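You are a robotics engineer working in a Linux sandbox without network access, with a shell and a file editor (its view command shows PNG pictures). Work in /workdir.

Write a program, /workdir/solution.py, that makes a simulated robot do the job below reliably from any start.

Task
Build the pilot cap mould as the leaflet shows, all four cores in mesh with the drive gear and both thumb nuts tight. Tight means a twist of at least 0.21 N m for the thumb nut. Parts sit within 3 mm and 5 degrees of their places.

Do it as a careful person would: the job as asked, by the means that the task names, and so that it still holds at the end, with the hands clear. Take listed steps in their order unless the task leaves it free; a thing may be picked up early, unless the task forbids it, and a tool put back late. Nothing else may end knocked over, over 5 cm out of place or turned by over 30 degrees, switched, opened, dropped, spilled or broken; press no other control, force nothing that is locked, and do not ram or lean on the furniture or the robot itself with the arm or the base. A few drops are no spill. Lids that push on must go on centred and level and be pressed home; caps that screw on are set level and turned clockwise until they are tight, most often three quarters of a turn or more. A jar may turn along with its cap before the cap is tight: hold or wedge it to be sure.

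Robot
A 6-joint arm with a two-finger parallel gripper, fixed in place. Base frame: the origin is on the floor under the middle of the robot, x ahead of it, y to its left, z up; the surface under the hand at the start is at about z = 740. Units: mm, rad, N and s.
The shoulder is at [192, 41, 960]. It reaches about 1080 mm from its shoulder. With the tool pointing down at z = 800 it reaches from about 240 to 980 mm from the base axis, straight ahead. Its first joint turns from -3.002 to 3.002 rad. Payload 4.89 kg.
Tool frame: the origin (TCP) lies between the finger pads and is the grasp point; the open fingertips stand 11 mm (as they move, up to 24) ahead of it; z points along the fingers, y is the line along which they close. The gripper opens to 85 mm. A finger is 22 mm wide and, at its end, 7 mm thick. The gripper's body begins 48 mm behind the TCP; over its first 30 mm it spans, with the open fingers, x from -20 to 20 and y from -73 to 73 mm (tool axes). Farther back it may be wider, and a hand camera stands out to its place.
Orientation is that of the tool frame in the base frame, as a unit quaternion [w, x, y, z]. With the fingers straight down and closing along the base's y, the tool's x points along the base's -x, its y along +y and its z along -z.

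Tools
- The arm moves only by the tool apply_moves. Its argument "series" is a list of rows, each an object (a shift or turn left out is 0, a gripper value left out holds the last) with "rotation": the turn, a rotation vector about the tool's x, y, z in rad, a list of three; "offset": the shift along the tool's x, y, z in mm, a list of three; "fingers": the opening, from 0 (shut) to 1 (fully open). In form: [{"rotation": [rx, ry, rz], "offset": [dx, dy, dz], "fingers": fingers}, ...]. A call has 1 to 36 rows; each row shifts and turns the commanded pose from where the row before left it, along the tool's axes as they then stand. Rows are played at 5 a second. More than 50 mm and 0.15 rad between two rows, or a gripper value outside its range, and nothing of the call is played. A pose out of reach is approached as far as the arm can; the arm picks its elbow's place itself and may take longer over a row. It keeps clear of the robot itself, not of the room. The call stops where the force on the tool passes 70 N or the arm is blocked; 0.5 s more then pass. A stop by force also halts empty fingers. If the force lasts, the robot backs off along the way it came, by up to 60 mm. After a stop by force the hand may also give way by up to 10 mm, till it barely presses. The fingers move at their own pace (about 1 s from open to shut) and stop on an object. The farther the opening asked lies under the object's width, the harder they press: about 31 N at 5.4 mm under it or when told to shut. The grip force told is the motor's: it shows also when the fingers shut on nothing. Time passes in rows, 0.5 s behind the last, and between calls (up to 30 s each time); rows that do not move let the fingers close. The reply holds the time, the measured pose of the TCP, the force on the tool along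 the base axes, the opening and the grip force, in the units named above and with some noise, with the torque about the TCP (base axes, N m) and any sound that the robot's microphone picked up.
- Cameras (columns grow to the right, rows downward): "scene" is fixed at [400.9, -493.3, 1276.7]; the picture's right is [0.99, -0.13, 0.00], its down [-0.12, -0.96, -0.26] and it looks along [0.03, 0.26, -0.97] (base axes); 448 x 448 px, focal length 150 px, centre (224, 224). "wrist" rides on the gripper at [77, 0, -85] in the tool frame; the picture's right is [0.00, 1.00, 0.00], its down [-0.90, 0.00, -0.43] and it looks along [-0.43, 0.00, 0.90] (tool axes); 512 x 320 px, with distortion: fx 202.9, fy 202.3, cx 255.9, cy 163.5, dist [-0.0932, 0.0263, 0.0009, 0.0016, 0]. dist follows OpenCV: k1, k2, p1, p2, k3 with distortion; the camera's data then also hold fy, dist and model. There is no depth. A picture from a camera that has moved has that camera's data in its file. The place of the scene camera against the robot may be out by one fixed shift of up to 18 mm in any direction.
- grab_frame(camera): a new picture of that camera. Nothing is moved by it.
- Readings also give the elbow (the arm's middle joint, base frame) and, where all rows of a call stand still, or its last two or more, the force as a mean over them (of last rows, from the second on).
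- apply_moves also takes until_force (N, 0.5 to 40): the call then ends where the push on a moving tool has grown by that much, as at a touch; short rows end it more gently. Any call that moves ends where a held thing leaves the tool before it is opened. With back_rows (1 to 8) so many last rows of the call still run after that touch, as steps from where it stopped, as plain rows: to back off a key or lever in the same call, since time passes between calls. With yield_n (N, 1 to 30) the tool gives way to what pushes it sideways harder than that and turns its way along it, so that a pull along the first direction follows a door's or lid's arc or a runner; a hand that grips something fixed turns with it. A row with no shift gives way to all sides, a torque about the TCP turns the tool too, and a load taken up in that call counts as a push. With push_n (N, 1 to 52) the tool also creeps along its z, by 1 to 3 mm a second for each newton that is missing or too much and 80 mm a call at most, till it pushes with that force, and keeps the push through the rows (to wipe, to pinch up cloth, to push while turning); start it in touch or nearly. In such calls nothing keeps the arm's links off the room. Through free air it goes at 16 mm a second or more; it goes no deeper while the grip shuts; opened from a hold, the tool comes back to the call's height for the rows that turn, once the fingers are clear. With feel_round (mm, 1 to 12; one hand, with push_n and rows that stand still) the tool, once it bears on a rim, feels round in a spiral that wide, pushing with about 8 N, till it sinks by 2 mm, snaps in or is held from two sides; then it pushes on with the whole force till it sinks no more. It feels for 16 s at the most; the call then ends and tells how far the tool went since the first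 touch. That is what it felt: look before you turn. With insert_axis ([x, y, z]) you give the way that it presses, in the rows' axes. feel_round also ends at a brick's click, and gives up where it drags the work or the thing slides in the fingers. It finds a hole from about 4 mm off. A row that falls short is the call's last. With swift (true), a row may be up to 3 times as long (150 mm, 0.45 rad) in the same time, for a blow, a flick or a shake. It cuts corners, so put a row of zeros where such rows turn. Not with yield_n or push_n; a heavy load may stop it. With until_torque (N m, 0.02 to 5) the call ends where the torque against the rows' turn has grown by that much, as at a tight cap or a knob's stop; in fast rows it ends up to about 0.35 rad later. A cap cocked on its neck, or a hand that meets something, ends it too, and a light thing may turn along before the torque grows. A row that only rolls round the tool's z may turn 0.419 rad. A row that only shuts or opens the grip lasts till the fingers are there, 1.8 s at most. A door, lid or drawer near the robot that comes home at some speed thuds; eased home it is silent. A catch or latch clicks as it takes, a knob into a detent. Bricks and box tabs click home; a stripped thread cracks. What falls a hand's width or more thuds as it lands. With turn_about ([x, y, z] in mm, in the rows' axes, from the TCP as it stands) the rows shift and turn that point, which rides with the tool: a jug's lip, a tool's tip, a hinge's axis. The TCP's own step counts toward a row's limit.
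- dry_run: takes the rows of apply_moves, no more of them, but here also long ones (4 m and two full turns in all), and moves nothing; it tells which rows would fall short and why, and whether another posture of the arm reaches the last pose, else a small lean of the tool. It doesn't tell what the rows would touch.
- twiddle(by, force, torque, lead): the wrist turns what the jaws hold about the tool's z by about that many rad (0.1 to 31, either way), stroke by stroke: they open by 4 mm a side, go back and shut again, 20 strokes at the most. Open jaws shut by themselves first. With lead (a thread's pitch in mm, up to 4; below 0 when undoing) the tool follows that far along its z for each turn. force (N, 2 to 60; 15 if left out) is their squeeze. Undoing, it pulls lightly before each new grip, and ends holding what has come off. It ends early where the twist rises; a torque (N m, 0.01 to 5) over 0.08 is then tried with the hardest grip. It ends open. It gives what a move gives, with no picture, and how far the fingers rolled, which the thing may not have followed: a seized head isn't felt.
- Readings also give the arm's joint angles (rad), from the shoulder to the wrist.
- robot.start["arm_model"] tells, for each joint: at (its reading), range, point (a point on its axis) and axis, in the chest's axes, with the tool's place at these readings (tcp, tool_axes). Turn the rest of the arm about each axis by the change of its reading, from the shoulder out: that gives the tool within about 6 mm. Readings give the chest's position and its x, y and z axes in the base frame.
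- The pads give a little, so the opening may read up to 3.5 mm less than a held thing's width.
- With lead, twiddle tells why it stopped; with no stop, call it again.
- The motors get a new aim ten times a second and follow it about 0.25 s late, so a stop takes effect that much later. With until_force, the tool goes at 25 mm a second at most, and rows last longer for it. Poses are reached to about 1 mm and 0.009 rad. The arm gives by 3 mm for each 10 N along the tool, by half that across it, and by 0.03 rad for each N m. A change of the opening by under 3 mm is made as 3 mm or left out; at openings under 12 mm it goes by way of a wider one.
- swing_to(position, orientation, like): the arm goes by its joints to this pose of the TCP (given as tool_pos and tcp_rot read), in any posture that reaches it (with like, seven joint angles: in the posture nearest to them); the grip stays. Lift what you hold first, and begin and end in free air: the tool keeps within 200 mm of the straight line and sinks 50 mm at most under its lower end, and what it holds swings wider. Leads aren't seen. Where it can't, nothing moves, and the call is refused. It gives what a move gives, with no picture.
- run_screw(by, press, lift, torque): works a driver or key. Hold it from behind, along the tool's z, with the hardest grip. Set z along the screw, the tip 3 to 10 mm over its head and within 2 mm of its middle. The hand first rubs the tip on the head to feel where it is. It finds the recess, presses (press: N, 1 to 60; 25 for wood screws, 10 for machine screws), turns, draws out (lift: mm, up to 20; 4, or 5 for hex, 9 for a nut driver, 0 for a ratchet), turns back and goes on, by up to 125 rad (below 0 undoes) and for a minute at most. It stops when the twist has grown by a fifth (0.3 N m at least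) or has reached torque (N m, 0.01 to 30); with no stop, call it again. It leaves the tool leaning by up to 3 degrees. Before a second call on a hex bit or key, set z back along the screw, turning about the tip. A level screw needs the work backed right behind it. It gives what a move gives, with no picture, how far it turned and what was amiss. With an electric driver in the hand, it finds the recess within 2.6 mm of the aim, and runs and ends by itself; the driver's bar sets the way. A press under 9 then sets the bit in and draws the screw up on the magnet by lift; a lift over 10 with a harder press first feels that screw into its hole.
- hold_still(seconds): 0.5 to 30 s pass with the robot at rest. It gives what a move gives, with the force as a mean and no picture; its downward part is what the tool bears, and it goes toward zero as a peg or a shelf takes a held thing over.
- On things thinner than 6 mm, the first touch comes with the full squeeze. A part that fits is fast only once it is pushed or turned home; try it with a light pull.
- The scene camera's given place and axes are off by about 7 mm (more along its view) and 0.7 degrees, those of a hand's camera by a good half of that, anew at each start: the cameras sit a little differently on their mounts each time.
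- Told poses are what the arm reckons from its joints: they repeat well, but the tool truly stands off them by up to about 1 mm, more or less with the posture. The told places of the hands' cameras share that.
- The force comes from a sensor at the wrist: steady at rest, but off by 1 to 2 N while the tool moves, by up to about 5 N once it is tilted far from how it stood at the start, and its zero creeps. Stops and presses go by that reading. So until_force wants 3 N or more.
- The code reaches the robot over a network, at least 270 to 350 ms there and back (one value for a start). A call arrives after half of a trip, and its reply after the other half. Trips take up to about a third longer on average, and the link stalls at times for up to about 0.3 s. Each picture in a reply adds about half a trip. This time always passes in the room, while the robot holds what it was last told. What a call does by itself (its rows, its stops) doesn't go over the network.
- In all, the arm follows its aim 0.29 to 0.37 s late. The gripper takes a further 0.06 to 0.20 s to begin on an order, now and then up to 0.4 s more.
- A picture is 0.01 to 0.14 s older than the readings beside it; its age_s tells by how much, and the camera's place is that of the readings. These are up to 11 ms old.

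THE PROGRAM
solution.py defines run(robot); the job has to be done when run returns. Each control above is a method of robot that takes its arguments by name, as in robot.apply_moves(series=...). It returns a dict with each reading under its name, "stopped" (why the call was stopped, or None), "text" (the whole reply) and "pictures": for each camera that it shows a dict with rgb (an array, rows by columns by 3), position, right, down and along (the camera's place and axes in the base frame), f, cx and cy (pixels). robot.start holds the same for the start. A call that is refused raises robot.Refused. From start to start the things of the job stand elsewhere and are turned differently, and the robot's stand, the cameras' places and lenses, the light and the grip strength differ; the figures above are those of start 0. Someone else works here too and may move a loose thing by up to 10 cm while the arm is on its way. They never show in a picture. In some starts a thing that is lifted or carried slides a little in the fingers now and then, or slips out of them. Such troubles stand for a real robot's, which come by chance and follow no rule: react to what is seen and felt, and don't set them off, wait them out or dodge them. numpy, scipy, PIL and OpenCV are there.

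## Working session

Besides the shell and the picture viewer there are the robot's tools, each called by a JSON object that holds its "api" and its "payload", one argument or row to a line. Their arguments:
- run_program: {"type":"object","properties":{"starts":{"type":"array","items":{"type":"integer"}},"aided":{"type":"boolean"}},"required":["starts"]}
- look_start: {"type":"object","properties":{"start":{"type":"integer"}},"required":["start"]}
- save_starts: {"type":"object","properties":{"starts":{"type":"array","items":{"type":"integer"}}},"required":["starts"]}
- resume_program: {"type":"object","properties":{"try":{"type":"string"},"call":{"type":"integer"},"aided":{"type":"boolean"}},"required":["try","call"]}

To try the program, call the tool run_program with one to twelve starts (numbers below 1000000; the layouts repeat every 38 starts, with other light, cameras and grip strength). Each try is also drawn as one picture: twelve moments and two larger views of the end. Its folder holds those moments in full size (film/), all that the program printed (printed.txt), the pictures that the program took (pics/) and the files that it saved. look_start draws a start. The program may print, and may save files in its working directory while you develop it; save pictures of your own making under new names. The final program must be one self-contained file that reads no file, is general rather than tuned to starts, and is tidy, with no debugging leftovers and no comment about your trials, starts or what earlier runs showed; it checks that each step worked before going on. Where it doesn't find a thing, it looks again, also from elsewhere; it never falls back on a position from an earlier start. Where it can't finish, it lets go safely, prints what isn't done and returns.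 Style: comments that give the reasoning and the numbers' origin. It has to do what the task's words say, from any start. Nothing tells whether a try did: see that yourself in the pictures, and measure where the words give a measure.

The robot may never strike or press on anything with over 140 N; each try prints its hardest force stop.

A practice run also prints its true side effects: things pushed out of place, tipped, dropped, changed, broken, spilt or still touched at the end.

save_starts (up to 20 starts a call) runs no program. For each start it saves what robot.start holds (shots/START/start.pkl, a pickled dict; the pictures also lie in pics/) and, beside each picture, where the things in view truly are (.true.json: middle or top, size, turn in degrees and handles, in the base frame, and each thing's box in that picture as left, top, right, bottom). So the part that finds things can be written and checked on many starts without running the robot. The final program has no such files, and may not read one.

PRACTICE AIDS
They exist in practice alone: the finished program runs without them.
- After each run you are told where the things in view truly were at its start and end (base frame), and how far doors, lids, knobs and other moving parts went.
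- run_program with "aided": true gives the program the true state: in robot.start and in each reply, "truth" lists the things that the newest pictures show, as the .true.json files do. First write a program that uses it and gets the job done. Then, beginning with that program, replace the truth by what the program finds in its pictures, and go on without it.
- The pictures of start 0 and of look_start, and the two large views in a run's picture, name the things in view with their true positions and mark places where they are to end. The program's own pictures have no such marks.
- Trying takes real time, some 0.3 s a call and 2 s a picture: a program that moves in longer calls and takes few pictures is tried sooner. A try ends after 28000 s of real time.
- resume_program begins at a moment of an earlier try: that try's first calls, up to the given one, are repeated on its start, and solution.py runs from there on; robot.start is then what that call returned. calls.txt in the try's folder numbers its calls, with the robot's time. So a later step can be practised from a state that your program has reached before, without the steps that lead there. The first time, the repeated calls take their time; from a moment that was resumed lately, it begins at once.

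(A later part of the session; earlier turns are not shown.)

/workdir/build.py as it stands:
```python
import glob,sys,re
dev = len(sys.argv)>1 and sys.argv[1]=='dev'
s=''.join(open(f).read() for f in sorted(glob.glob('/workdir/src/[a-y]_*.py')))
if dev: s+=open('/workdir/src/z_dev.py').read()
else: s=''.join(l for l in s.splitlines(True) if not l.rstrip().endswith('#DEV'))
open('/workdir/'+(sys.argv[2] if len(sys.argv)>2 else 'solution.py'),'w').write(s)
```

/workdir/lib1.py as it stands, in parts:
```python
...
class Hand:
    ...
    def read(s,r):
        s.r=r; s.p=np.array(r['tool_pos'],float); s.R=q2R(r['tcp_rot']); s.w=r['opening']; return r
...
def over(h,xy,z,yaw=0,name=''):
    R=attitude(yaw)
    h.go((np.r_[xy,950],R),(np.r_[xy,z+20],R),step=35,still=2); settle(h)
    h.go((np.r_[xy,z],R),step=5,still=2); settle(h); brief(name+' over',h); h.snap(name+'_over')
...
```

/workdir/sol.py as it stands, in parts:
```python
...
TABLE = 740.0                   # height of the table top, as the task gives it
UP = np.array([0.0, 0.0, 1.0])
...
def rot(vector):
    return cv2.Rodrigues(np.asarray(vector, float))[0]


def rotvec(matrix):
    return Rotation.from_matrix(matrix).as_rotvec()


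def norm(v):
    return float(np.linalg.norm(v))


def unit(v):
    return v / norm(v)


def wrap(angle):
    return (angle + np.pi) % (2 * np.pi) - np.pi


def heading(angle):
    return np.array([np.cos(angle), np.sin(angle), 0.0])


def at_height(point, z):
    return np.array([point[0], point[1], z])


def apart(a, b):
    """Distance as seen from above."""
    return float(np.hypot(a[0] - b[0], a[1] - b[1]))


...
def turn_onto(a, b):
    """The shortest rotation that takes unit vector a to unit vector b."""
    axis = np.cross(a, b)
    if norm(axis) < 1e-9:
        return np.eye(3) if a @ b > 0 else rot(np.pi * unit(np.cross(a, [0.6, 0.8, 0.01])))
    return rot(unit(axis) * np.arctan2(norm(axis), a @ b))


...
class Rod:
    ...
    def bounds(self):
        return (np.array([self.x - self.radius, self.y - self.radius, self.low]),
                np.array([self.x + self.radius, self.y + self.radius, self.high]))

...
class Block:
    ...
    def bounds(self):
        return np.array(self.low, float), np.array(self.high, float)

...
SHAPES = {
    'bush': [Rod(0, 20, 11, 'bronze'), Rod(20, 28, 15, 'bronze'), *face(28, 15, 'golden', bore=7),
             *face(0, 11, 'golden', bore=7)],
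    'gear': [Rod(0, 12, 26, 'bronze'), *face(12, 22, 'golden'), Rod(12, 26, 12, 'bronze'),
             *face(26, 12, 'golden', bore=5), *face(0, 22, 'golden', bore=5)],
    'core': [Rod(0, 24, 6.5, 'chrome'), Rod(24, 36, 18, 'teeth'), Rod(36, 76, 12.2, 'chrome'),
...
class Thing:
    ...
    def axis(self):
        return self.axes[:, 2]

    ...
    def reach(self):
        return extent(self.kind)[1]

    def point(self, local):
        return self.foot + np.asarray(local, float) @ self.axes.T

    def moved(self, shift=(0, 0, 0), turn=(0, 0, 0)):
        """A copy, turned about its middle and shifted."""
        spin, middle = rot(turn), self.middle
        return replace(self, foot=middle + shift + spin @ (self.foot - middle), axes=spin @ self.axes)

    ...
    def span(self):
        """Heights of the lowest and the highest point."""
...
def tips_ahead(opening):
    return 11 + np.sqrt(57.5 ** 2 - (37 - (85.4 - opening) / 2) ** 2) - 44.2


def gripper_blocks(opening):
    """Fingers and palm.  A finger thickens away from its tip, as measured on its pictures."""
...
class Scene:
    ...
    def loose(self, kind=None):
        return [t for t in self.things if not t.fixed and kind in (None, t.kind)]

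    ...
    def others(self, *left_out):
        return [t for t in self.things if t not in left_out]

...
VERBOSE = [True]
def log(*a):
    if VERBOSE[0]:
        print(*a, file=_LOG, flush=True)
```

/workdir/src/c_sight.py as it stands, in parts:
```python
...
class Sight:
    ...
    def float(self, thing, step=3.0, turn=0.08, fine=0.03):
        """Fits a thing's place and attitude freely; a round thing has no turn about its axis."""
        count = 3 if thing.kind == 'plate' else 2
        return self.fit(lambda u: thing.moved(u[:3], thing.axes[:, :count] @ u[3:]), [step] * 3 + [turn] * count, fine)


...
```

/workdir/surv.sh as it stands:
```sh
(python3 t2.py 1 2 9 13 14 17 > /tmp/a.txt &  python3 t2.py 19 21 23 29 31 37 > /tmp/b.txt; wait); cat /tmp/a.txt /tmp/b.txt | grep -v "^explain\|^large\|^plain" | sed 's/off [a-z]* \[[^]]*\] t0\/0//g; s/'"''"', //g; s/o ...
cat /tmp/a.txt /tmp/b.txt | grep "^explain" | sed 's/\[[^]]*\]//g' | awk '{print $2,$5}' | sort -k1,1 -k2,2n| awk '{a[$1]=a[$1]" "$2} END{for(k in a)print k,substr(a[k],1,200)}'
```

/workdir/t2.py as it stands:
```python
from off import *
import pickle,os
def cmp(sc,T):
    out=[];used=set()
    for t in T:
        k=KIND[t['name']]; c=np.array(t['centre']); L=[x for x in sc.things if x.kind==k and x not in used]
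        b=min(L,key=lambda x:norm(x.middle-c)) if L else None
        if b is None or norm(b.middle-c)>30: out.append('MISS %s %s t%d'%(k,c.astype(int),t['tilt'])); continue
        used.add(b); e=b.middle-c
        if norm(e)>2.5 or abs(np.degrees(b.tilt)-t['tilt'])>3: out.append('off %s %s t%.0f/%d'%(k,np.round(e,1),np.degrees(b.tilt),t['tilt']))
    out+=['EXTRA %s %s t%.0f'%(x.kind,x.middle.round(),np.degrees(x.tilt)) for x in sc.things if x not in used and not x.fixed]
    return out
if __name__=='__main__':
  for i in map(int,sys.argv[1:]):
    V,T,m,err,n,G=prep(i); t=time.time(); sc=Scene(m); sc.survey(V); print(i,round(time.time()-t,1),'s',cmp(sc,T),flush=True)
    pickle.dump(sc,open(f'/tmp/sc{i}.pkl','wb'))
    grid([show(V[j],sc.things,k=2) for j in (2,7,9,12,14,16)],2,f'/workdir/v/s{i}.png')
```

```bash
cd /workdir
cut -c1-420 runs/010_start0/log.txt | tail -32; ls runs/010_start0/film | head -20; grep -n "feel" runs/00[89]_start0/log.txt | cut -c1-400
```

```text
twiddle 584.6 [614.4, -168.0, 843.8] -168.1 F [0.3, 0.15, 1.33] T [-0.02, 0.05, -0.04] w 41.2 0.1 None ['fingers rolled: 12.497', 'strokes: 5']
[([615.0, -168.0, 823.0], 117.0, 0, [815.0, 831.0]), ([507.0, -286.0, 748.0], 67.0, 0, [740.0, 756.0])]
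twiddle 608.7 [614.4, -168.1, 843.6] 33.1 F [0.87, -0.02, 1.35] T [0.01, 0.17, -0.03] w 41.6 0.1 the twist at the wrist rose to the torque asked for ['fingers rolled: 0.489', 'strokes: 2', 'stopped: the twist at the wrist rose to the torque asked for']
[([615.0, -168.0, 823.0], 78.0, 0, [815.0, 831.0]), ([507.0, -286.0, 748.0], 67.0, 0, [740.0, 756.0])]
nut0 open 610.9 [614.4, -168.1, 843.6] 33.1 F [0.85, -0.05, 1.37] T [0.02, 0.12, -0.03] w 38.4 0.0 None []
[('black spacer', [615.0, -168.0, 787.0], 0, -160.0, [768.0, 806.0]), ('thumb nut', [615.0, -168.0, 823.0], 0, 78.0, [815.0, 831.0])]
nut1 down 619.6 [507.2, -285.7, 767.5] -0.0 F [0.65, 0.13, 1.62] T [-0.07, 0.09, -0.02] w 50.4 0.1 None []
nut1 grip 622.0 [507.1, -285.7, 767.6] -0.0 F [0.4, 0.22, 1.98] T [-0.1, 0.07, -0.02] w 27.6 30.9 None []
nut1 up 625.6 [507.0, -285.2, 949.6] -0.0 F [0.18, 0.38, 0.08] T [-0.01, 0.09, -0.05] w 27.6 31.2 None []
nut1 over 631.0 [615.5, -332.1, 855.4] -0.0 F [0.22, 0.45, 0.27] T [-0.1, -0.05, -0.01] w 27.6 30.7 None []
nut1 in 633.3 [615.4, -331.9, 850.1] 0.0 F [0.8, 0.5, 2.3] T [-0.03, 0.17, -0.01] w 27.6 30.8 stopped in row 5: the force on the tool changed by as much as was asked; the commanded pose now lies on the row's line, as far along as the tool got []
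[([615.0, -168.0, 823.0], 78.0, 0, [815.0, 831.0]), ([615.0, -332.0, 830.0], 68.0, 0, [822.0, 838.0])]
turn 636.5 [615.3, -332.1, 849.9] -69.1 F [0.4, 0.05, 4.17] T [-0.08, 0.09, 0.01] w 27.6 30.8 None []
[([615.0, -168.0, 823.0], 78.0, 0, [815.0, 831.0]), ([615.0, -332.0, 830.0], -1.0, 0, [822.0, 838.0])]
turn 639.7 [615.2, -332.1, 849.6] -137.7 F [0.23, -0.78, 4.4] T [0.0, 0.01, 0.01] w 27.6 30.7 None []
[([615.0, -168.0, 823.0], 78.0, 0, [815.0, 831.0]), ([615.0, -332.0, 830.0], -70.0, 0, [822.0, 838.0])]
twiddle 705.2 [615.4, -332.0, 847.4] 162.8 F [0.75, 0.62, 0.79] T [-0.12, 0.04, -0.01] w 41.6 0.0 None ['fingers rolled: 16.755', 'strokes: 6']
[([615.0, -168.0, 823.0], 78.0, 0, [815.0, 831.0]), ([615.0, -332.0, 826.0], 52.0, 0, [818.0, 834.0])]
twiddle 770.0 [614.7, -331.7, 845.8] 163.4 F [0.17, 0.16, 1.97] T [-0.05, 0.03, -0.04] w 41.2 0.0 None ['fingers rolled: 15.708', 'strokes: 6']
[([615.0, -168.0, 823.0], 78.0, 0, [815.0, 831.0]), ([615.0, -332.0, 823.0], -121.0, 0, [815.0, 831.0])]
grip 772.7 [614.7, -331.7, 845.8] 163.4 F [0.12, 0.15, 1.97] T [-0.05, 0.0, -0.03] w 26.8 30.9 None []
turn 774.3 [614.7, -331.7, 845.8] 162.2 F [0.25, 0.68, 1.47] T [-0.09, 0.03, 0.0] w 26.8 30.9 None []
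turn 775.9 [614.7, -331.7, 845.8] 161.2 F [0.14, 0.88, 1.42] T [-0.15, 0.05, -0.01] w 26.8 31.1 None []
turn 777.8 [614.7, -331.7, 845.8] 159.9 F [0.8, 0.77, 1.2] T [-0.14, 0.16, -0.01] w 26.8 30.7 None []
turn 779.4 [614.8, -331.7, 845.8] 158.9 F [0.84, 0.97, 1.04] T [-0.16, 0.14, -0.02] w 26.8 30.9 None []
turn 781.0 [614.8, -331.7, 845.8] 157.7 F [0.65, 1.43, 0.92] T [-0.2, 0.07, -0.01] w 26.8 30.8 None []
turn 782.6 [614.8, -331.7, 845.8] 156.7 F [0.6, 0.51, 1.2] T [-0.06, 0.09, -0.02] w 26.8 30.4 None []
turn 784.2 [614.8, -331.7, 845.8] 155.3 F [0.73, 1.07, 0.62] T [-0.33, 0.16, -0.02] w 26.8 30.8 None []
turn 785.9 [614.8, -331.7, 845.8] 154.5 F [0.65, 0.97, 0.88] T [-0.16, 0.12, 0.0] w 26.8 31.1 None []
[([615.0, -168.0, 823.0], 78.0, 0, [815.0, 831.0]), ([615.0, -332.0, 823.0], -131.0, 0, [815.0, 831.0])]
nut1 open 788.2 [614.8, -331.7, 845.8] 154.5 F [0.62, 1.05, 0.88] T [-0.18, 0.13, -0.04] w 38.4 0.0 None []
[('black spacer', [615.0, -332.0, 787.0], 0, 152.0, [768.0, 806.0]), ('thumb nut', [615.0, -332.0, 823.0], 0, -131.0, [815.0, 831.0])]
00_261s.png
01_276s.png
02_309s.png
03_325s.png
04_367s.png
05_389s.png
06_432s.png
07_478s.png
08_585s.png
09_617s.png
10_770s.png
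11_791s.png
runs/008_start0/log.txt:20:feel 83.6 [585.7, -219.5, 793.1] 0.0 F [-1.26, -1.89, 5.08] T [-0.1, 0.07, 0.01] w 29.2 30.7 stopped in row 5: it sank and bears again, or is held from two sides; the commanded pose is now the measured one ['the tool went since the first touch: [0.2, -1.2, -18.3]']
runs/008_start0/log.txt:28:feel 116.5 [584.7, -280.2, 792.4] 0.5 F [-0.94, -1.17, 5.26] T [0.0, 0.07, 0.01] w 28.9 30.5 stopped in row 5: it sank and bears again, or is held from two sides; the commanded pose is now the measured one ['the tool went since the first touch: [-0.9, -1.1, -18.6]']
```

View /workdir/runs/010_start0/film.png

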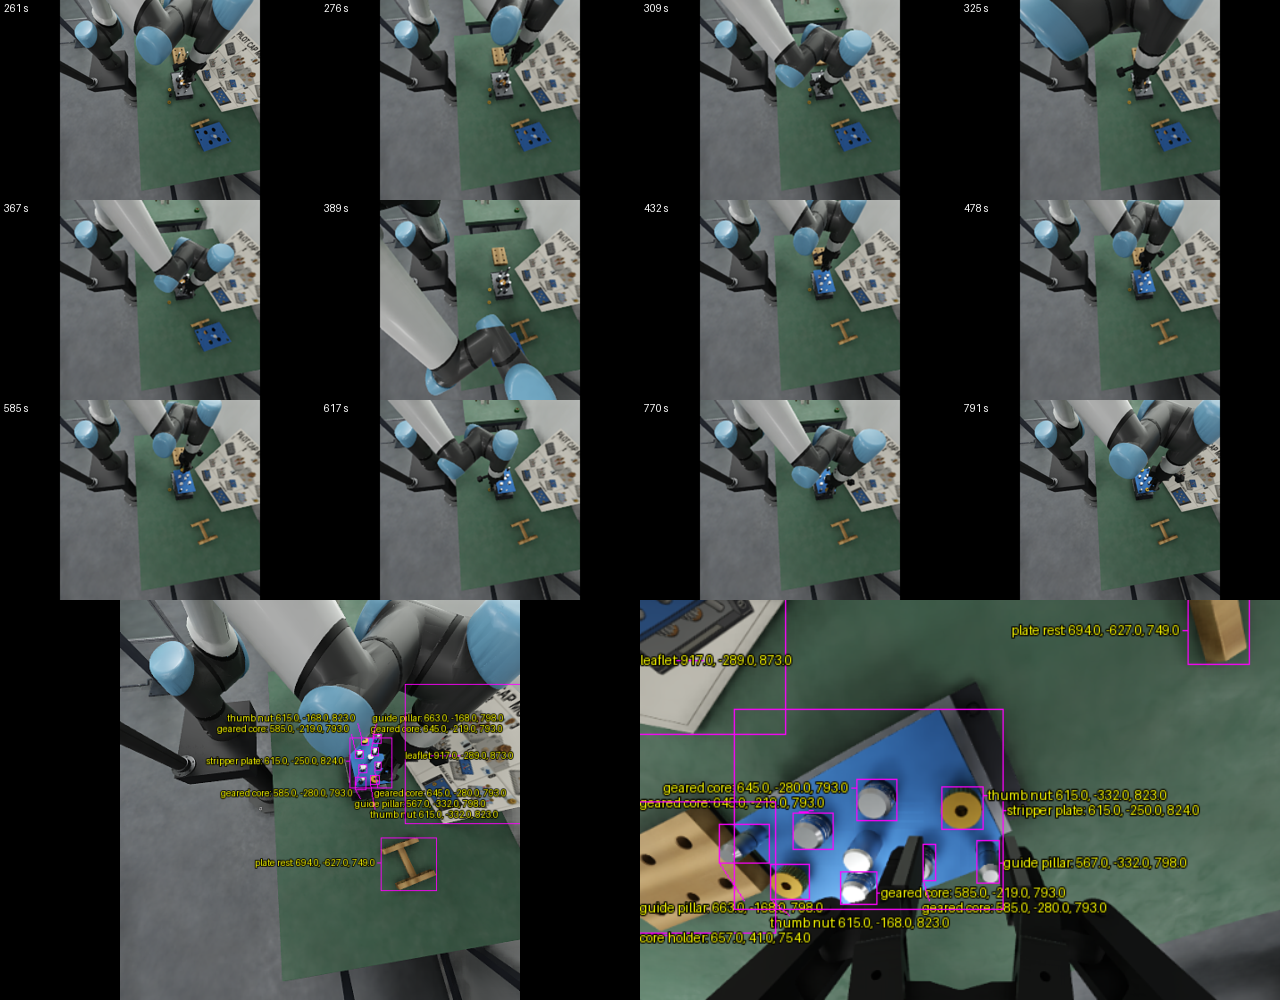

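```bash
cd /workdir && cat > src/e_arm.py <<'EOF'


# ---------------------------------------------------------------- the arm
# A pose is a pair: the TCP's place and the tool's axes (as columns).

# The links, from robot.start["arm_model"]: the first axis stands at x = 60, the shoulder at z = 960.
SHOULDER = np.array([60.0, 0.0, 960.0])
UPPER_ARM, FOREARM, WRIST_ASIDE, WRIST_LINK, HAND_LENGTH = 425.0, 392.0, 133.5, 100.0, 242.0
CAMERA = np.array([77.0, 0.0, -85.0])       # in tool axes, as the task gives it
TRAVEL = TABLE + 128                        # 20 mm over the tallest parts, the pillars
FINGERS_DOWN = np.diag([-1.0, 1.0, -1.0])


def attitude(yaw, lean=(0.0, 0.0)):
    """Tool axes: fingers down and turned by yaw, then swung so that they point toward lean (x, y)."""
    return rot((lean[1], -lean[0], 0)) @ rot(yaw * UP) @ FINGERS_DOWN


def yaw_and_lean(axes):
    flat = np.hypot(*axes[:2, 2])
    lean = axes[:2, 2] * (np.arctan2(flat, -axes[2, 2]) / flat if flat > 1e-9 else 1)
    upright = rot((-lean[1], lean[0], 0)) @ axes @ FINGERS_DOWN
    return np.arctan2(upright[1, 0], upright[0, 0]), lean


def polar(point):
    """Distance and direction from the arm's first axis."""
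    return apart(point, SHOULDER), np.arctan2(point[1], point[0] - SHOULDER[0])


def arm_heading(pose):
    """The first joint's angle."""
    radius, direction = polar(pose[0] - HAND_LENGTH * pose[1][:, 2])
    return direction - np.arcsin(WRIST_ASIDE / max(radius, WRIST_ASIDE))


def arm_joints(pose):
    """Middles of the wrist's three joints and the elbow, or None if the pose isn't well in reach."""
    (x, _, z), wrist = pose[1].T, pose[0] - HAND_LENGTH * pose[1][:, 2]
    ahead, left = heading(arm_heading(pose)), heading(arm_heading(pose) + np.pi / 2)
    link = np.array([-z[2] * left[1], z[2] * left[0], z[0] * left[1] - z[1] * left[0]])
    if polar(wrist)[0] < 220 or norm(link) < 0.45:
        return None
    link = unit(link)
    middle = wrist - WRIST_LINK * link
    out, up = (middle - SHOULDER) @ ahead, middle[2] - SHOULDER[2]
    cosine = (out ** 2 + up ** 2 - UPPER_ARM ** 2 - FOREARM ** 2) / (2 * UPPER_ARM * FOREARM)
    # The elbow stays bent by 0.22 to 2.6 rad, and the last joint within 2.95 rad of its middle.
    if not np.cos(2.6) < cosine < np.cos(0.22) or -link @ x < np.cos(2.95):
        return None
    rise = np.arctan2(up, out) + np.arctan2(FOREARM * np.sqrt(1 - cosine ** 2), UPPER_ARM + FOREARM * cosine)
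    return wrist, middle, middle - WRIST_ASIDE * left, SHOULDER + UPPER_ARM * (np.cos(rise) * ahead + np.sin(rise) * UP)


def between(start, goal, step=45.0):
    """Poses from one to another, a row apart.  The wrist never rolls through its end stop."""
    rolls = [arm_heading(pose) + wrap(yaw_and_lean(pose[1])[0] - arm_heading(pose)) for pose in (start, goal)]
    leans = [yaw_and_lean(pose[1])[1] for pose in (start, goal)]
    (r0, a0), (r1, a1) = polar(start[0]), polar(goal[0])
    length = norm(np.array([r1 - r0, (a1 - a0) * max(r0, r1), goal[0][2] - start[0][2]]))
    turn = abs(rolls[1] - rolls[0]) + norm(leans[1] - leans[0])
    count = int(max(1, np.ceil(length / step), np.ceil(turn / 0.14)))
    poses = []
    for t in np.arange(1, count + 1) / count:           # on an arc round the robot, which keeps clear of it
        place = SHOULDER + (r0 + t * (r1 - r0)) * heading(a0 + t * (a1 - a0))
        poses.append((at_height(place, start[0][2] + t * (goal[0][2] - start[0][2])),
                      attitude(rolls[0] + t * (rolls[1] - rolls[0]), leans[0] + t * (leans[1] - leans[0]))))
    return poses


def through(start, *goals, step=45.0):
    return [pose for a, b in zip((start, *goals), goals) for pose in between(a, b, step)]


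def shifted(pose, shift):
    return pose[0] + shift, pose[1]


def carried(held, pose):
    """A thing given in tool axes, in the base frame."""
    return replace(held, foot=pose[0] + pose[1] @ held.foot, axes=pose[1] @ held.axes)


def in_hand(thing, pose):
    return replace(thing, foot=(thing.foot - pose[0]) @ pose[1], axes=pose[1].T @ thing.axes)


def pose_for(held, thing):
    """The pose at which the held thing is where that thing is."""
    axes = thing.axes @ held.axes.T
    return thing.foot - axes @ held.foot, axes


class Dropped(Exception):
    """The part has left the fingers."""


class Arm:
    """Plays poses as rows.  Rows count from the commanded pose, so that is followed as `aim`."""

    def __init__(self, robot):
        self.robot, self.held = robot, None
        self.take(robot.start)

    def take(self, reply):
        self.reply, self.opening = reply, float(reply['opening'])
        w, x, y, z = reply['tcp_rot']
        self.aim = self.pose = (np.array(reply['tool_pos'], float), Rotation.from_quat((x, y, z, w)).as_matrix())
        log('   at', reply['t'], reply['tool_pos'], np.degrees(yaw_and_lean(self.pose[1])[0]).round(1), 'F', reply.get('mean force') or reply['force'], 'Tz', reply['ft_torque'][2], 'w', self.opening, reply['grasp_force'], reply.get('stopped') or '')  #DEV
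        return reply

    def play(self, poses, opening=None, still=1, **options):
        """Tells whether the last pose was reached without a stop."""
        poses = list(poses) or [self.aim]
        poses += poses[-1:] * still
        for first in range(0, len(poses), 36):
            rows, last = [], self.aim
            for pose in poses[first:first + 36]:
                rows.append({'offset': ((pose[0] - last[0]) @ last[1]).tolist(),
                             'rotation': rotvec(last[1].T @ pose[1]).tolist()})
                last = pose
            if opening is not None:
                rows[0]['fingers'] = float(np.clip(opening / 85, 0, 1))
            reply = self.take(self.robot.apply_moves(series=rows, **options))
            if self.held is not None and self.opening < 6:
                raise Dropped
            if reply['stopped'] or norm(self.pose[0] - last[0]) > 6:
                return False
            if 'push_n' not in options:
                # The arm follows to within a millimetre.  Leaning on the reading keeps small errors from adding up.
                self.aim = (last[0] + 0.7 * (self.pose[0] - last[0]),
                            last[1] @ rot(0.7 * rotvec(last[1].T @ self.pose[1])))
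        return True

    def move(self, *goals, step=45.0, **options):
        return self.play(through(self.aim, *goals, step=step), **options)

    def shift(self, offset, **options):
        return self.move(shifted(self.aim, offset), **options)

    def fingers(self, opening):
        self.play([], opening=opening, still=2)

    @property
    def load(self):
        """The held thing in the base frame."""
        return carried(self.held, self.pose)


# ---------------------------------------------------------------- keeping clear

def skin(solids, spacing):
    """Points on the surfaces of solids."""
    points = []
    for solid in solids:
        low, high = solid.bounds()
        ticks = [np.linspace(a, b, int(np.ceil((b - a) / spacing)) + 1) for a, b in zip(low, high)]
        if isinstance(solid, Block):
            lattice = np.stack(np.meshgrid(*ticks), -1).reshape(-1, 3)
            points += list(lattice[solid.distance(lattice) > -0.01])
        elif solid.high > solid.low:
            points += [(solid.x, solid.y, z) + solid.radius * heading(a) for z in ticks[2] for a in np.arange(12) * np.pi / 6]
    return np.array(points)


@lru_cache(None)
def part_skin(kind):
    return skin(SHAPES[kind], 14)


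@lru_cache(None)
def hand_balls(opening):
    """The hand as balls in tool axes: points on the fingers, large balls for the body and the camera."""
    blocks = gripper_blocks(opening)
    points = np.vstack([skin(blocks[1:5], 7.5), skin(blocks[:1] + blocks[5:], 15)])
    bulk = [(0, 0, z, 44) for z in (-105, -135, -165, -195)] + [(74, 0, -97, 28), (45, 0, -110, 28)]
    return np.vstack([np.c_[points, np.zeros(len(points))], bulk])


def gaps(poses, opening, things, held=None):
    """The least distance of arm, hand and load from the table (first) and from each solid near by.

    None if a pose is out of reach.
    """
    local, balls = hand_balls(round(opening)), []
    if held is not None:
        points = held.point(part_skin(held.kind))
        local = np.vstack([local, np.c_[points, np.zeros(len(points))]])
    for pose in poses:
        joints = arm_joints(pose)
        if joints is None:
            return None
        a, b, c, elbow = joints
        links = np.array([a, b, (b + c) / 2, c, 0.75 * c + 0.25 * elbow, (c + elbow) / 2])
        balls += [np.c_[pose[0] + local[:, :3] @ pose[1].T, local[:, 3]], np.c_[links, np.full(len(links), 66)]]
    balls = np.vstack(balls)
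    found = [(balls[:, 2] - balls[:, 3]).min() - TABLE]
    for thing in things:
        near = balls[((balls[:, :3] - thing.middle) ** 2).sum(1) < (balls[:, 3] + thing.reach + 30) ** 2]
        if len(near):
            points = (near[:, :3] - thing.foot) @ thing.axes
            found += [(s.distance(points) - near[:, 3]).min() for s in SHAPES[thing.kind] if s.low != s.high]
    return np.array(found)


def clearance(poses, opening, things, held=None):
    found = gaps(poses, opening, things, held)
    return -np.inf if found is None else found.min()


def crowding(found, wanted=7.0):
    """A cost for gaps smaller than wanted; the table's height is known well, so it may be near."""
    if found is None or found[0] < 1.5 or found.min() < 0.3:
        return np.inf
    return float(np.sum(np.maximum(wanted - found[1:], 0) ** 2))


def lowest(pose, opening, held=None):
    """How far the hand or its load hangs under the TCP."""
    balls = hand_balls(round(opening))
    drop = (balls[:, 3] - balls[:, :3] @ pose[1][2]).max()
    return drop if held is None else max(drop, pose[0][2] - carried(held, pose).span()[0])


def way_up(pose, opening, held=None, straight=45.0):
    """Two poses that lead from a low pose to travelling height: straight up, then inward if need be."""
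    top = max(TRAVEL + lowest(pose, opening, held), pose[0][2])
    low = shifted(pose, UP * min(straight, top - pose[0][2]))
    for inward in (0, 25, 50, 90):
        high = (at_height(pose[0], top) - inward * heading(polar(pose[0])[1]), pose[1])
        if all(arm_joints(p) is not None for p in (pose, low, high)):
            return low, high
    return None


def route(start, goal, opening, things, held=None):
    """Poses between two at travelling height; it swerves toward the robot where it has to."""
    best, most = None, -np.inf
    for inward, rise in ((0, 0), (0, 25), (60, 0), (130, 25), (220, 50), (300, 60)):
        vias = [(p - min(inward, max(polar(p)[0] - 450, 0)) * heading(polar(p)[1]) + rise * UP, axes)
                for p, axes in (start, goal)] if inward or rise else []
        poses = through(start, *vias, goal)
        room = min(clearance(poses[:-1] or poses, opening, things, held), 15) - inward / 100 - rise / 100
        if room > most:
            best, most = poses, room
        if room >= 15 - inward / 100 - rise / 100:
            break
    return best if most > 0 else None


def viewpoints(target, start, things, count):
    """Poses from which the camera sees a point from near by, each from another side."""
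    outward, options = heading(polar(target)[1]), []
    for lean in (0.0, 0.3, 0.6):
        for yaw in polar(target)[1] + np.array([0, 0.7, -0.7, 1.4, -1.4, 2.2, -2.2, 2.7]):
            axes = attitude(yaw, lean * outward[:2])
            hang = lowest((target, axes), 85)
            # Rays through the free middle of the picture: the lens looks 0.44 rad toward the fingers.
            for pitch in (0.5, 0.25, 0.0):
                for side in (0.0, 0.35, -0.35):
                    ray = axes @ unit(np.array([-np.sin(pitch), side, np.cos(pitch)]))
                    for height in (0, 50):
                        eye_z = TRAVEL + height + hang + (axes @ CAMERA)[2]
                        distance = (eye_z - target[2]) / max(-ray[2], 0.1)
                        pose = (target - distance * ray - axes @ CAMERA, axes)
                        if ray[2] < -0.62 and arm_joints(pose) is not None:
                            options.append((distance + 60 * abs(side) + 40 * lean, pose, ray))
    chosen, rays = [], []
    while options and len(chosen) < count:
        def cost(option):
            turn = norm(rotvec((chosen[-1] if chosen else start)[1].T @ option[1][1]))
            alike = max([np.cos(2 * np.arccos(min(option[2] @ ray, 1))) for ray in rays], default=0)
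            return option[0] + 15 * turn + 400 * max(alike - 0.3, 0)

        options.sort(key=cost)
        while options:
            _, pose, ray = options.pop(0)
            line = target - np.arange(45, 200, 8)[:, None] * ray
            hidden = any(t.distance(line).min() < 4 for t in things if t.distance(target) > 0)
            if not hidden and clearance([pose], 85, things) > 15:
                chosen.append(pose)
                rays.append(ray)
                break
    return chosen


# Where each part is held: the stretch of its axis, its width there, and how far down that stretch
# the fingertips go when they come straight from above.  At that depth they clear the mould.
GRIPS = {'bush': (20, 28, 30, 21), 'gear': (12, 26, 24, 14.5), 'core': (37, 76, 24.4, 54), 'pillar': (40, 100, 16, 76),
         'spacer': (0, 38, 24, 20), 'plate': (9, 37, 22, 14), 'nut': (0, 16, 28, 3.5)}


@dataclass
class Grasp:
    pose: tuple
    opening: float
    way: tuple          # the poses of way_up
    cost: float


def grasp_options(part, start):
    """Poses with the pads on a part's grip, and a cost for each that needs no look at the others."""
    low, high, width, depth = GRIPS[part.kind]
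    tip, line = tips_ahead(width), np.arange(low + 0.5, high)
    sideways = turn_onto(UP, part.axis)
    swings = [0.0] + [side * s for s in (0.2, 0.35, 0.5, 0.65, 0.8, 0.9, 1.0, 1.3, 1.6, 2.3) for side in (1, -1)]
    for swing in swings + [np.pi] * (part.tilt > 2):    # the angle between the fingers and the part's axis
        if swing == 0:
            holds = [(depth, 0.0)] + [(depth + 8, 0.0)] * (high - depth > 17)
        else:                                           # a point of the axis, and how far the tips go past it
            holds = [(h, past) for h in np.linspace(max(low, depth - 10) + 4, high - 4, 4) for past in (3.0, 7.0, 11.0)]
        for height, past in holds:
            x, z = (line - height) * np.sin(swing), past + (line - height) * np.cos(swing)
            touch = np.sum((np.abs(x) < 10) & (z > 0) & (z < 36))
            if touch < min(high - low - 2, 10):
                continue
            for spin in np.arange(24) * np.pi / 12:
                axes = sideways @ attitude(spin) @ rot((0, swing, 0))
                lean = np.arccos(np.clip(-axes[2, 2], -1, 1))
                if lean < 1.0:
                    cost = (60 * abs(swing) + 40 * (swing != 0) + 300 * (abs(swing) > 1.05) + 30 * max(lean - 0.7, 0)
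                            + 2 * (min(high - depth, 18) - min(touch, 18)) + 0.2 * abs(height - depth)
                            + 2 * norm(rotvec(start[1].T @ axes)))
                    yield cost, (part.point((0, 0, height)) - (tip - past) * axes[:, 2], axes)


def plan_grasp(part, start, others):
    """The best grasp that is in reach and clear of the other things, or None."""
    width, best = GRIPS[part.kind][2], None
    near = [t for t in others if t.distance(part.middle) < 420]
    for cost, pose in sorted(grasp_options(part, start), key=lambda option: option[0]):
        if best is not None and cost >= best.cost:
            break
        if arm_joints(pose) is None:
            continue
        shut = gaps([pose], width + 1, near)
        if crowding(shut) == np.inf or clearance([pose], width + 1, [part]) < 0.3:
            continue
        way = way_up(pose, width, in_hand(part, pose))
        if way is None:
            continue
        path = [pose] + through(pose, *way, step=22)
        for spare in (22, 13, 8):
            total = cost + (22 - spare) + crowding(gaps(path, width + spare, near))
            if total < (np.inf if best is None else best.cost) and clearance(path, width + spare, [part]) > 1:
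                best = Grasp(pose, width + spare, way, total)
    return best


def plan_release(held, place, things, spins):
    """The turn about its axis at which the held part is best put in a place: (pose, way up) or None."""
    width, best, least = GRIPS[held.kind][2], None, np.inf
    for spin in spins:
        pose = pose_for(held, replace(place, axes=place.axes @ rot(spin * UP)))
        way = way_up(pose, width, held, straight=70)
        if way is None or pose[1][2, 2] > -np.cos(1.05):
            continue
        found = gaps([pose] + through(pose, *way, step=22), width + 9, things)
        roll = abs(wrap(yaw_and_lean(pose[1])[0] - arm_heading(pose)))
        cost = crowding(None if found is None else found + 1.5, 9.0) + 2 * roll
        if cost < least:
            best, least = (pose, way), cost
    return best
EOF
cat > t4.py <<'EOF'
from off import *
VERBOSE[0]=False
start=(np.array([500,-300,900.]),attitude(-0.5))
for i in map(int,sys.argv[1:]):
    sc=pickle.load(open(f'/tmp/sc{i}.pkl','rb')); out=[]; t0=time.time()
    for t in sc.loose():
        t1=time.time(); g=plan_grasp(t,start,sc.others(t)); t1=time.time()-t1; t2=time.time(); vp=viewpoints(t.middle,start,sc.things,2); t2=time.time()-t2
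        d=[round(norm(p+R@CAMERA-t.middle)) for p,R in vp]
        if g is None: out.append(f'NONE {t.kind} r{polar(t.foot)[0]:.0f} t{np.degrees(t.tilt):.0f} {t1:.1f}s'); continue
        sw=np.degrees(np.arccos(-g.pose[1][:,2]@t.axis))
        if g.cost>25 or t1>1.5 or len(d)<2 or max(d)>290: out.append(f'{t.kind} r{polar(t.foot)[0]:.0f} t{np.degrees(t.tilt):.0f} c{g.cost:.0f} sw{sw:.0f} o{g.opening-GRIPS[t.kind][2]:.0f} gap{gaps([g.pose],g.opening,sc.others(t))[1:].min(initial=99):.1f} {t1:.1f}s {d}')
    print(i,round(time.time()-t0,1),round(t2,2),' | '.join(out))
EOF
(python3 t4.py 1 2 9 13 14 17 > /tmp/a.txt &  python3 t4.py 19 21 23 29 31 37 > /tmp/b.txt; wait); cat /tmp/a.txt /tmp/b.txt
```

```text
1 5.9 0.06 
2 5.7 0.05 
9 6.1 0.05 plate r1019 t7 c72 sw29 o22 gap16.5 0.3s [161, 234] | bush r905 t0 c52 sw11 o22 gap13.9 0.4s [210, 250] | NONE core r657 t100 0.6s
13 7.0 0.05 spacer r933 t0 c53 sw11 o22 gap25.6 0.3s [190, 242] | nut r676 t0 c105 sw20 o22 gap1.1 1.7s [216, 196]
14 5.1 0.04 plate r970 t11 c72 sw29 o22 gap14.9 0.3s [165, 190] | core r817 t100 c438 sw92 o22 gap33.7 0.2s [190, 234]
17 7.6 0.05 NONE bush r824 t0 2.4s | spacer r997 t0 c62 sw20 o22 gap99.0 0.3s [183, 236] | NONE core r773 t100 0.5s
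19 6.2 0.05 plate r1036 t0 c81 sw37 o22 gap13.8 0.3s [193, 233] | NONE nut r1040 t0 0.6s
21 6.9 0.04 plate r950 t1 c54 sw11 o22 gap17.9 0.3s [160, 186] | bush r476 t0 c69 sw20 o22 gap5.3 1.3s [195, 222] | NONE core r498 t100 0.5s
23 6.0 0.05 plate r941 t0 c54 sw11 o22 gap19.6 0.3s [159, 186] | NONE nut r1056 t0 0.5s | nut r986 t0 c66 sw20 o22 gap41.3 0.4s [196, 260]
29 6.1 0.04 plate r1023 t10 c81 sw37 o22 gap15.1 0.3s [197, 236] | bush r323 t0 c51 sw11 o22 gap41.7 0.3s [210, 254] | NONE core r666 t100 0.6s | core r516 t100 c422 sw74 o22 gap8.7 0.4s [190, 218]
31 5.9 0.04 plate r1018 t1 c72 sw29 o22 gap20.0 0.3s [190, 229] | nut r970 t0 c66 sw20 o22 gap53.4 0.3s [196, 216] | core r708 t100 c420 sw74 o22 gap28.0 0.2s [206, 184] | core r619 t43 c83 sw37 o22 gap6.4 1.0s [177, 204]
37 5.1 0.05 
```

```bash
cd /workdir && python3 - <<'EOF'
s=open('src/e_arm.py').read()
a=s.index("# Where each part is held"); b=s.index("def plan_release")
s=s[:a]+'''# Where each part can be held: a stretch of its axis, its width there, and how far down the
# fingertips go when they come along the axis.  At that depth they clear the mould.  A second
# grip serves only to get a part out of a corner or to turn it over.
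GRIPS = {'bush': [(20, 28, 30, 21), (0, 20, 22, None)], 'gear': [(12, 26, 24, 14.5), (0, 12, 54, None)],
         'core': [(37, 76, 24.4, 54), (0, 24, 13, None)], 'pillar': [(40, 100, 16, 76)], 'spacer': [(0, 38, 24, 20)],
         'plate': [(9, 37, 22, 14)], 'nut': [(0, 16, 28, 3.5)]}
MOST_LEAN = 1.0                 # beyond this the wrist comes down on the table


@dataclass
class Grasp:
    pose: tuple
    width: float
    opening: float
    way: tuple          # the poses of way_up
    cost: float


@lru_cache(None)
def holds(kind):
    """Ways to have the pads on a part: (cost, width, TCP, tool axes), in the part's axes.

    The fingers always close square to the axis.  They may be swung away from it, to reach far or
    to take a lying part so that it can be stood up.
    """
    part, found = Thing(kind, np.zeros(3)), []
    for low, high, width, depth in GRIPS[kind]:
        tip, line = tips_ahead(width), np.arange(low + 0.5, high)
        points = hand_balls(round(width + 1))[:, :3]
        if depth is not None:
            found += [(extra, width, UP * (tip + depth + extra), FINGERS_DOWN) for extra in (0, 8) if depth + extra < high - 6]
        swings = (0.2, 0.35, 0.5, 0.65, 0.8, 0.9, 1.0) * (depth is not None) + (1.3, 1.5, 1.75, 2.0, 2.25, 2.6)
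        for swing in [side * s for s in swings for side in (1, -1)]:
            axes, options = FINGERS_DOWN @ rot((0, swing, 0)), []
            for height in np.arange(low - 4, high + 7, 1.5):        # a point of the axis on the pads' middle line,
                for past in (3.0, 6.0, 9.0, 12.0):                  # and how far the tips go past it
                    x, z = (line - height) * np.sin(swing), past + (line - height) * np.cos(swing)
                    touch = np.sum((np.abs(x) < 10) & (z > 1) & (z < 36))
                    tcp = UP * height - (tip - past) * axes[:, 2]
                    hand = tcp + points @ axes.T
                    standing = abs(swing) > MOST_LEAN or hand[:, 2].min() > 2.5
                    if touch >= min(high - low - 2, 10) and standing and part.distance(hand).min() > 0.3:
                        middle = abs(height - (low + high) / 2)
                        options.append((2 * (18 - min(touch, 18)) + 0.3 * middle + abs(past - 9), height, past, tcp))
            picks = [min(options, key=key) for key in (lambda o: o[0], lambda o: o[0] + 4 * o[2], lambda o: o[0] - 1.5 * o[1],
                                                       lambda o: o[0] + 1.5 * o[1])] if options else []
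            for cost, _, _, tcp in {option[1:3]: option for option in picks}.values():
                cost += 40 + 60 * abs(swing) + 300 * (abs(swing) > MOST_LEAN) + 100 * (depth is None)
                found.append((cost, width, tcp, axes))
    return found


def plan_grasp(part, start, others):
    """The best grasp that is in reach and clear of the other things, or None."""
    options, best = [], None
    for spin in np.arange(36) * np.pi / 18:
        frame = turn_onto(UP, part.axis) @ rot(spin * UP)
        for cost, width, tcp, axes in holds(part.kind):
            axes = frame @ axes
            lean = np.arccos(np.clip(-axes[2, 2], -1, 1))
            if lean < MOST_LEAN:                        # upright pads and little turning are preferred
                cost += 30 * max(lean - 0.7, 0) + 40 * abs(axes[2, 1]) + 3 - np.trace(start[1].T @ axes)
                options.append((cost, width, (part.foot + frame @ tcp, axes)))
    near = [t for t in others if t.distance(part.middle) < 420]
    for cost, width, pose in sorted(options, key=lambda option: option[0]):
        if best is not None and cost >= best.cost:
            break
        if crowding(gaps([pose], width + 1, near)) == np.inf:
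            continue
        way = way_up(pose, width, in_hand(part, pose))
        if way is None:
            continue
        path = [pose] + through(pose, *way, step=22)
        for spare in (22, 13, 7):
            total = cost + (22 - spare) + crowding(gaps(path, width + spare, near))
            if total < (np.inf if best is None else best.cost) and clearance(path, width + spare, [part]) > 1:
                best = Grasp(pose, width, width + spare, way, total)
    return best


'''+s[b:]
s=s.replace('''def plan_release(held, place, things, spins):''','''def plan_release(held, width, place, things, spins):''').replace("width, best, least = GRIPS[held.kind][2], None, np.inf","best, least = None, np.inf")
s=s.replace("pose = pose_for(held, replace(place, axes=place.axes @ rot(spin * UP)))","pose = pose_for(held, place.moved(turn=spin * UP))").replace("pose[1][2, 2] > -np.cos(1.05)","pose[1][2, 2] > -np.cos(MOST_LEAN + 0.05)")
open('src/e_arm.py','w').write(s)
EOF
sed -i 's/GRIPS\[t.kind\]\[2\]/g.width/; s/ sw{sw:.0f}/ w{g.width:.0f} sw{sw:.0f}/' t4.py
(python3 t4.py 1 2 9 13 14 17 > /tmp/a.txt &  python3 t4.py 19 21 23 29 31 37 > /tmp/b.txt; wait); cat /tmp/a.txt /tmp/b.txt
```

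```text
1 2.6 0.05 
2 1.3 0.05 
9 1.7 0.05 plate r1019 t7 c74 w22 sw29 o22 gap14.0 0.0s [161, 234] | bush r905 t0 c72 w30 sw11 o22 gap13.5 0.1s [210, 250] | core r657 t100 c546 w13 sw74 o22 gap3.5 0.4s [190, 218]
13 1.5 0.05 spacer r933 t0 c52 w24 sw11 o22 gap25.0 0.0s [190, 242] | nut r676 t0 c110 w28 sw11 o22 gap2.0 0.2s [216, 196]
14 1.3 0.05 plate r970 t11 c71 w22 sw29 o22 gap16.8 0.0s [165, 190] | core r817 t100 c448 w24 sw100 o22 gap23.4 0.0s [190, 234]
17 2.3 0.05 bush r824 t0 c112 w30 sw29 o22 gap3.0 0.8s [195, 239] | spacer r997 t0 c61 w24 sw20 o22 gap99.0 0.0s [183, 236] | core r773 t100 c525 w13 sw74 o22 gap11.4 0.3s [206, 184]
19 2.6 0.05 plate r1036 t0 c80 w22 sw37 o22 gap13.8 0.2s [193, 233] | nut r1040 t0 c132 w28 sw37 o7 gap3.6 0.1s [229, 269]
21 2.3 0.04 plate r950 t1 c52 w22 sw11 o22 gap15.4 0.0s [160, 186] | bush r476 t0 c105 w30 sw29 o22 gap4.4 0.8s [195, 222] | core r498 t100 c522 w13 sw74 o22 gap14.0 0.3s [190, 218]
23 1.3 0.05 plate r941 t0 c52 w22 sw11 o22 gap16.8 0.0s [159, 186] | nut r1056 t0 c149 w28 sw46 o22 gap1.1 0.1s [229, 302] | nut r986 t0 c92 w28 sw29 o22 gap45.5 0.0s [196, 260]
29 1.8 0.04 plate r1023 t10 c83 w22 sw37 o22 gap14.1 0.1s [197, 236] | bush r323 t0 c72 w30 sw11 o22 gap41.4 0.0s [210, 254] | core r666 t100 c524 w13 sw74 o22 gap11.2 0.4s [190, 218] | core r516 t100 c430 w24 sw74 o22 gap4.2 0.2s [190, 218]
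31 1.7 0.05 plate r1018 t1 c71 w22 sw29 o22 gap17.7 0.0s [190, 229] | nut r970 t0 c92 w28 sw29 o22 gap50.7 0.0s [196, 216] | core r708 t100 c419 w24 sw74 o22 gap29.7 0.0s [206, 184] | core r619 t43 c90 w24 sw46 o22 gap8.2 0.5s [177, 204]
37 1.3 0.05 
```

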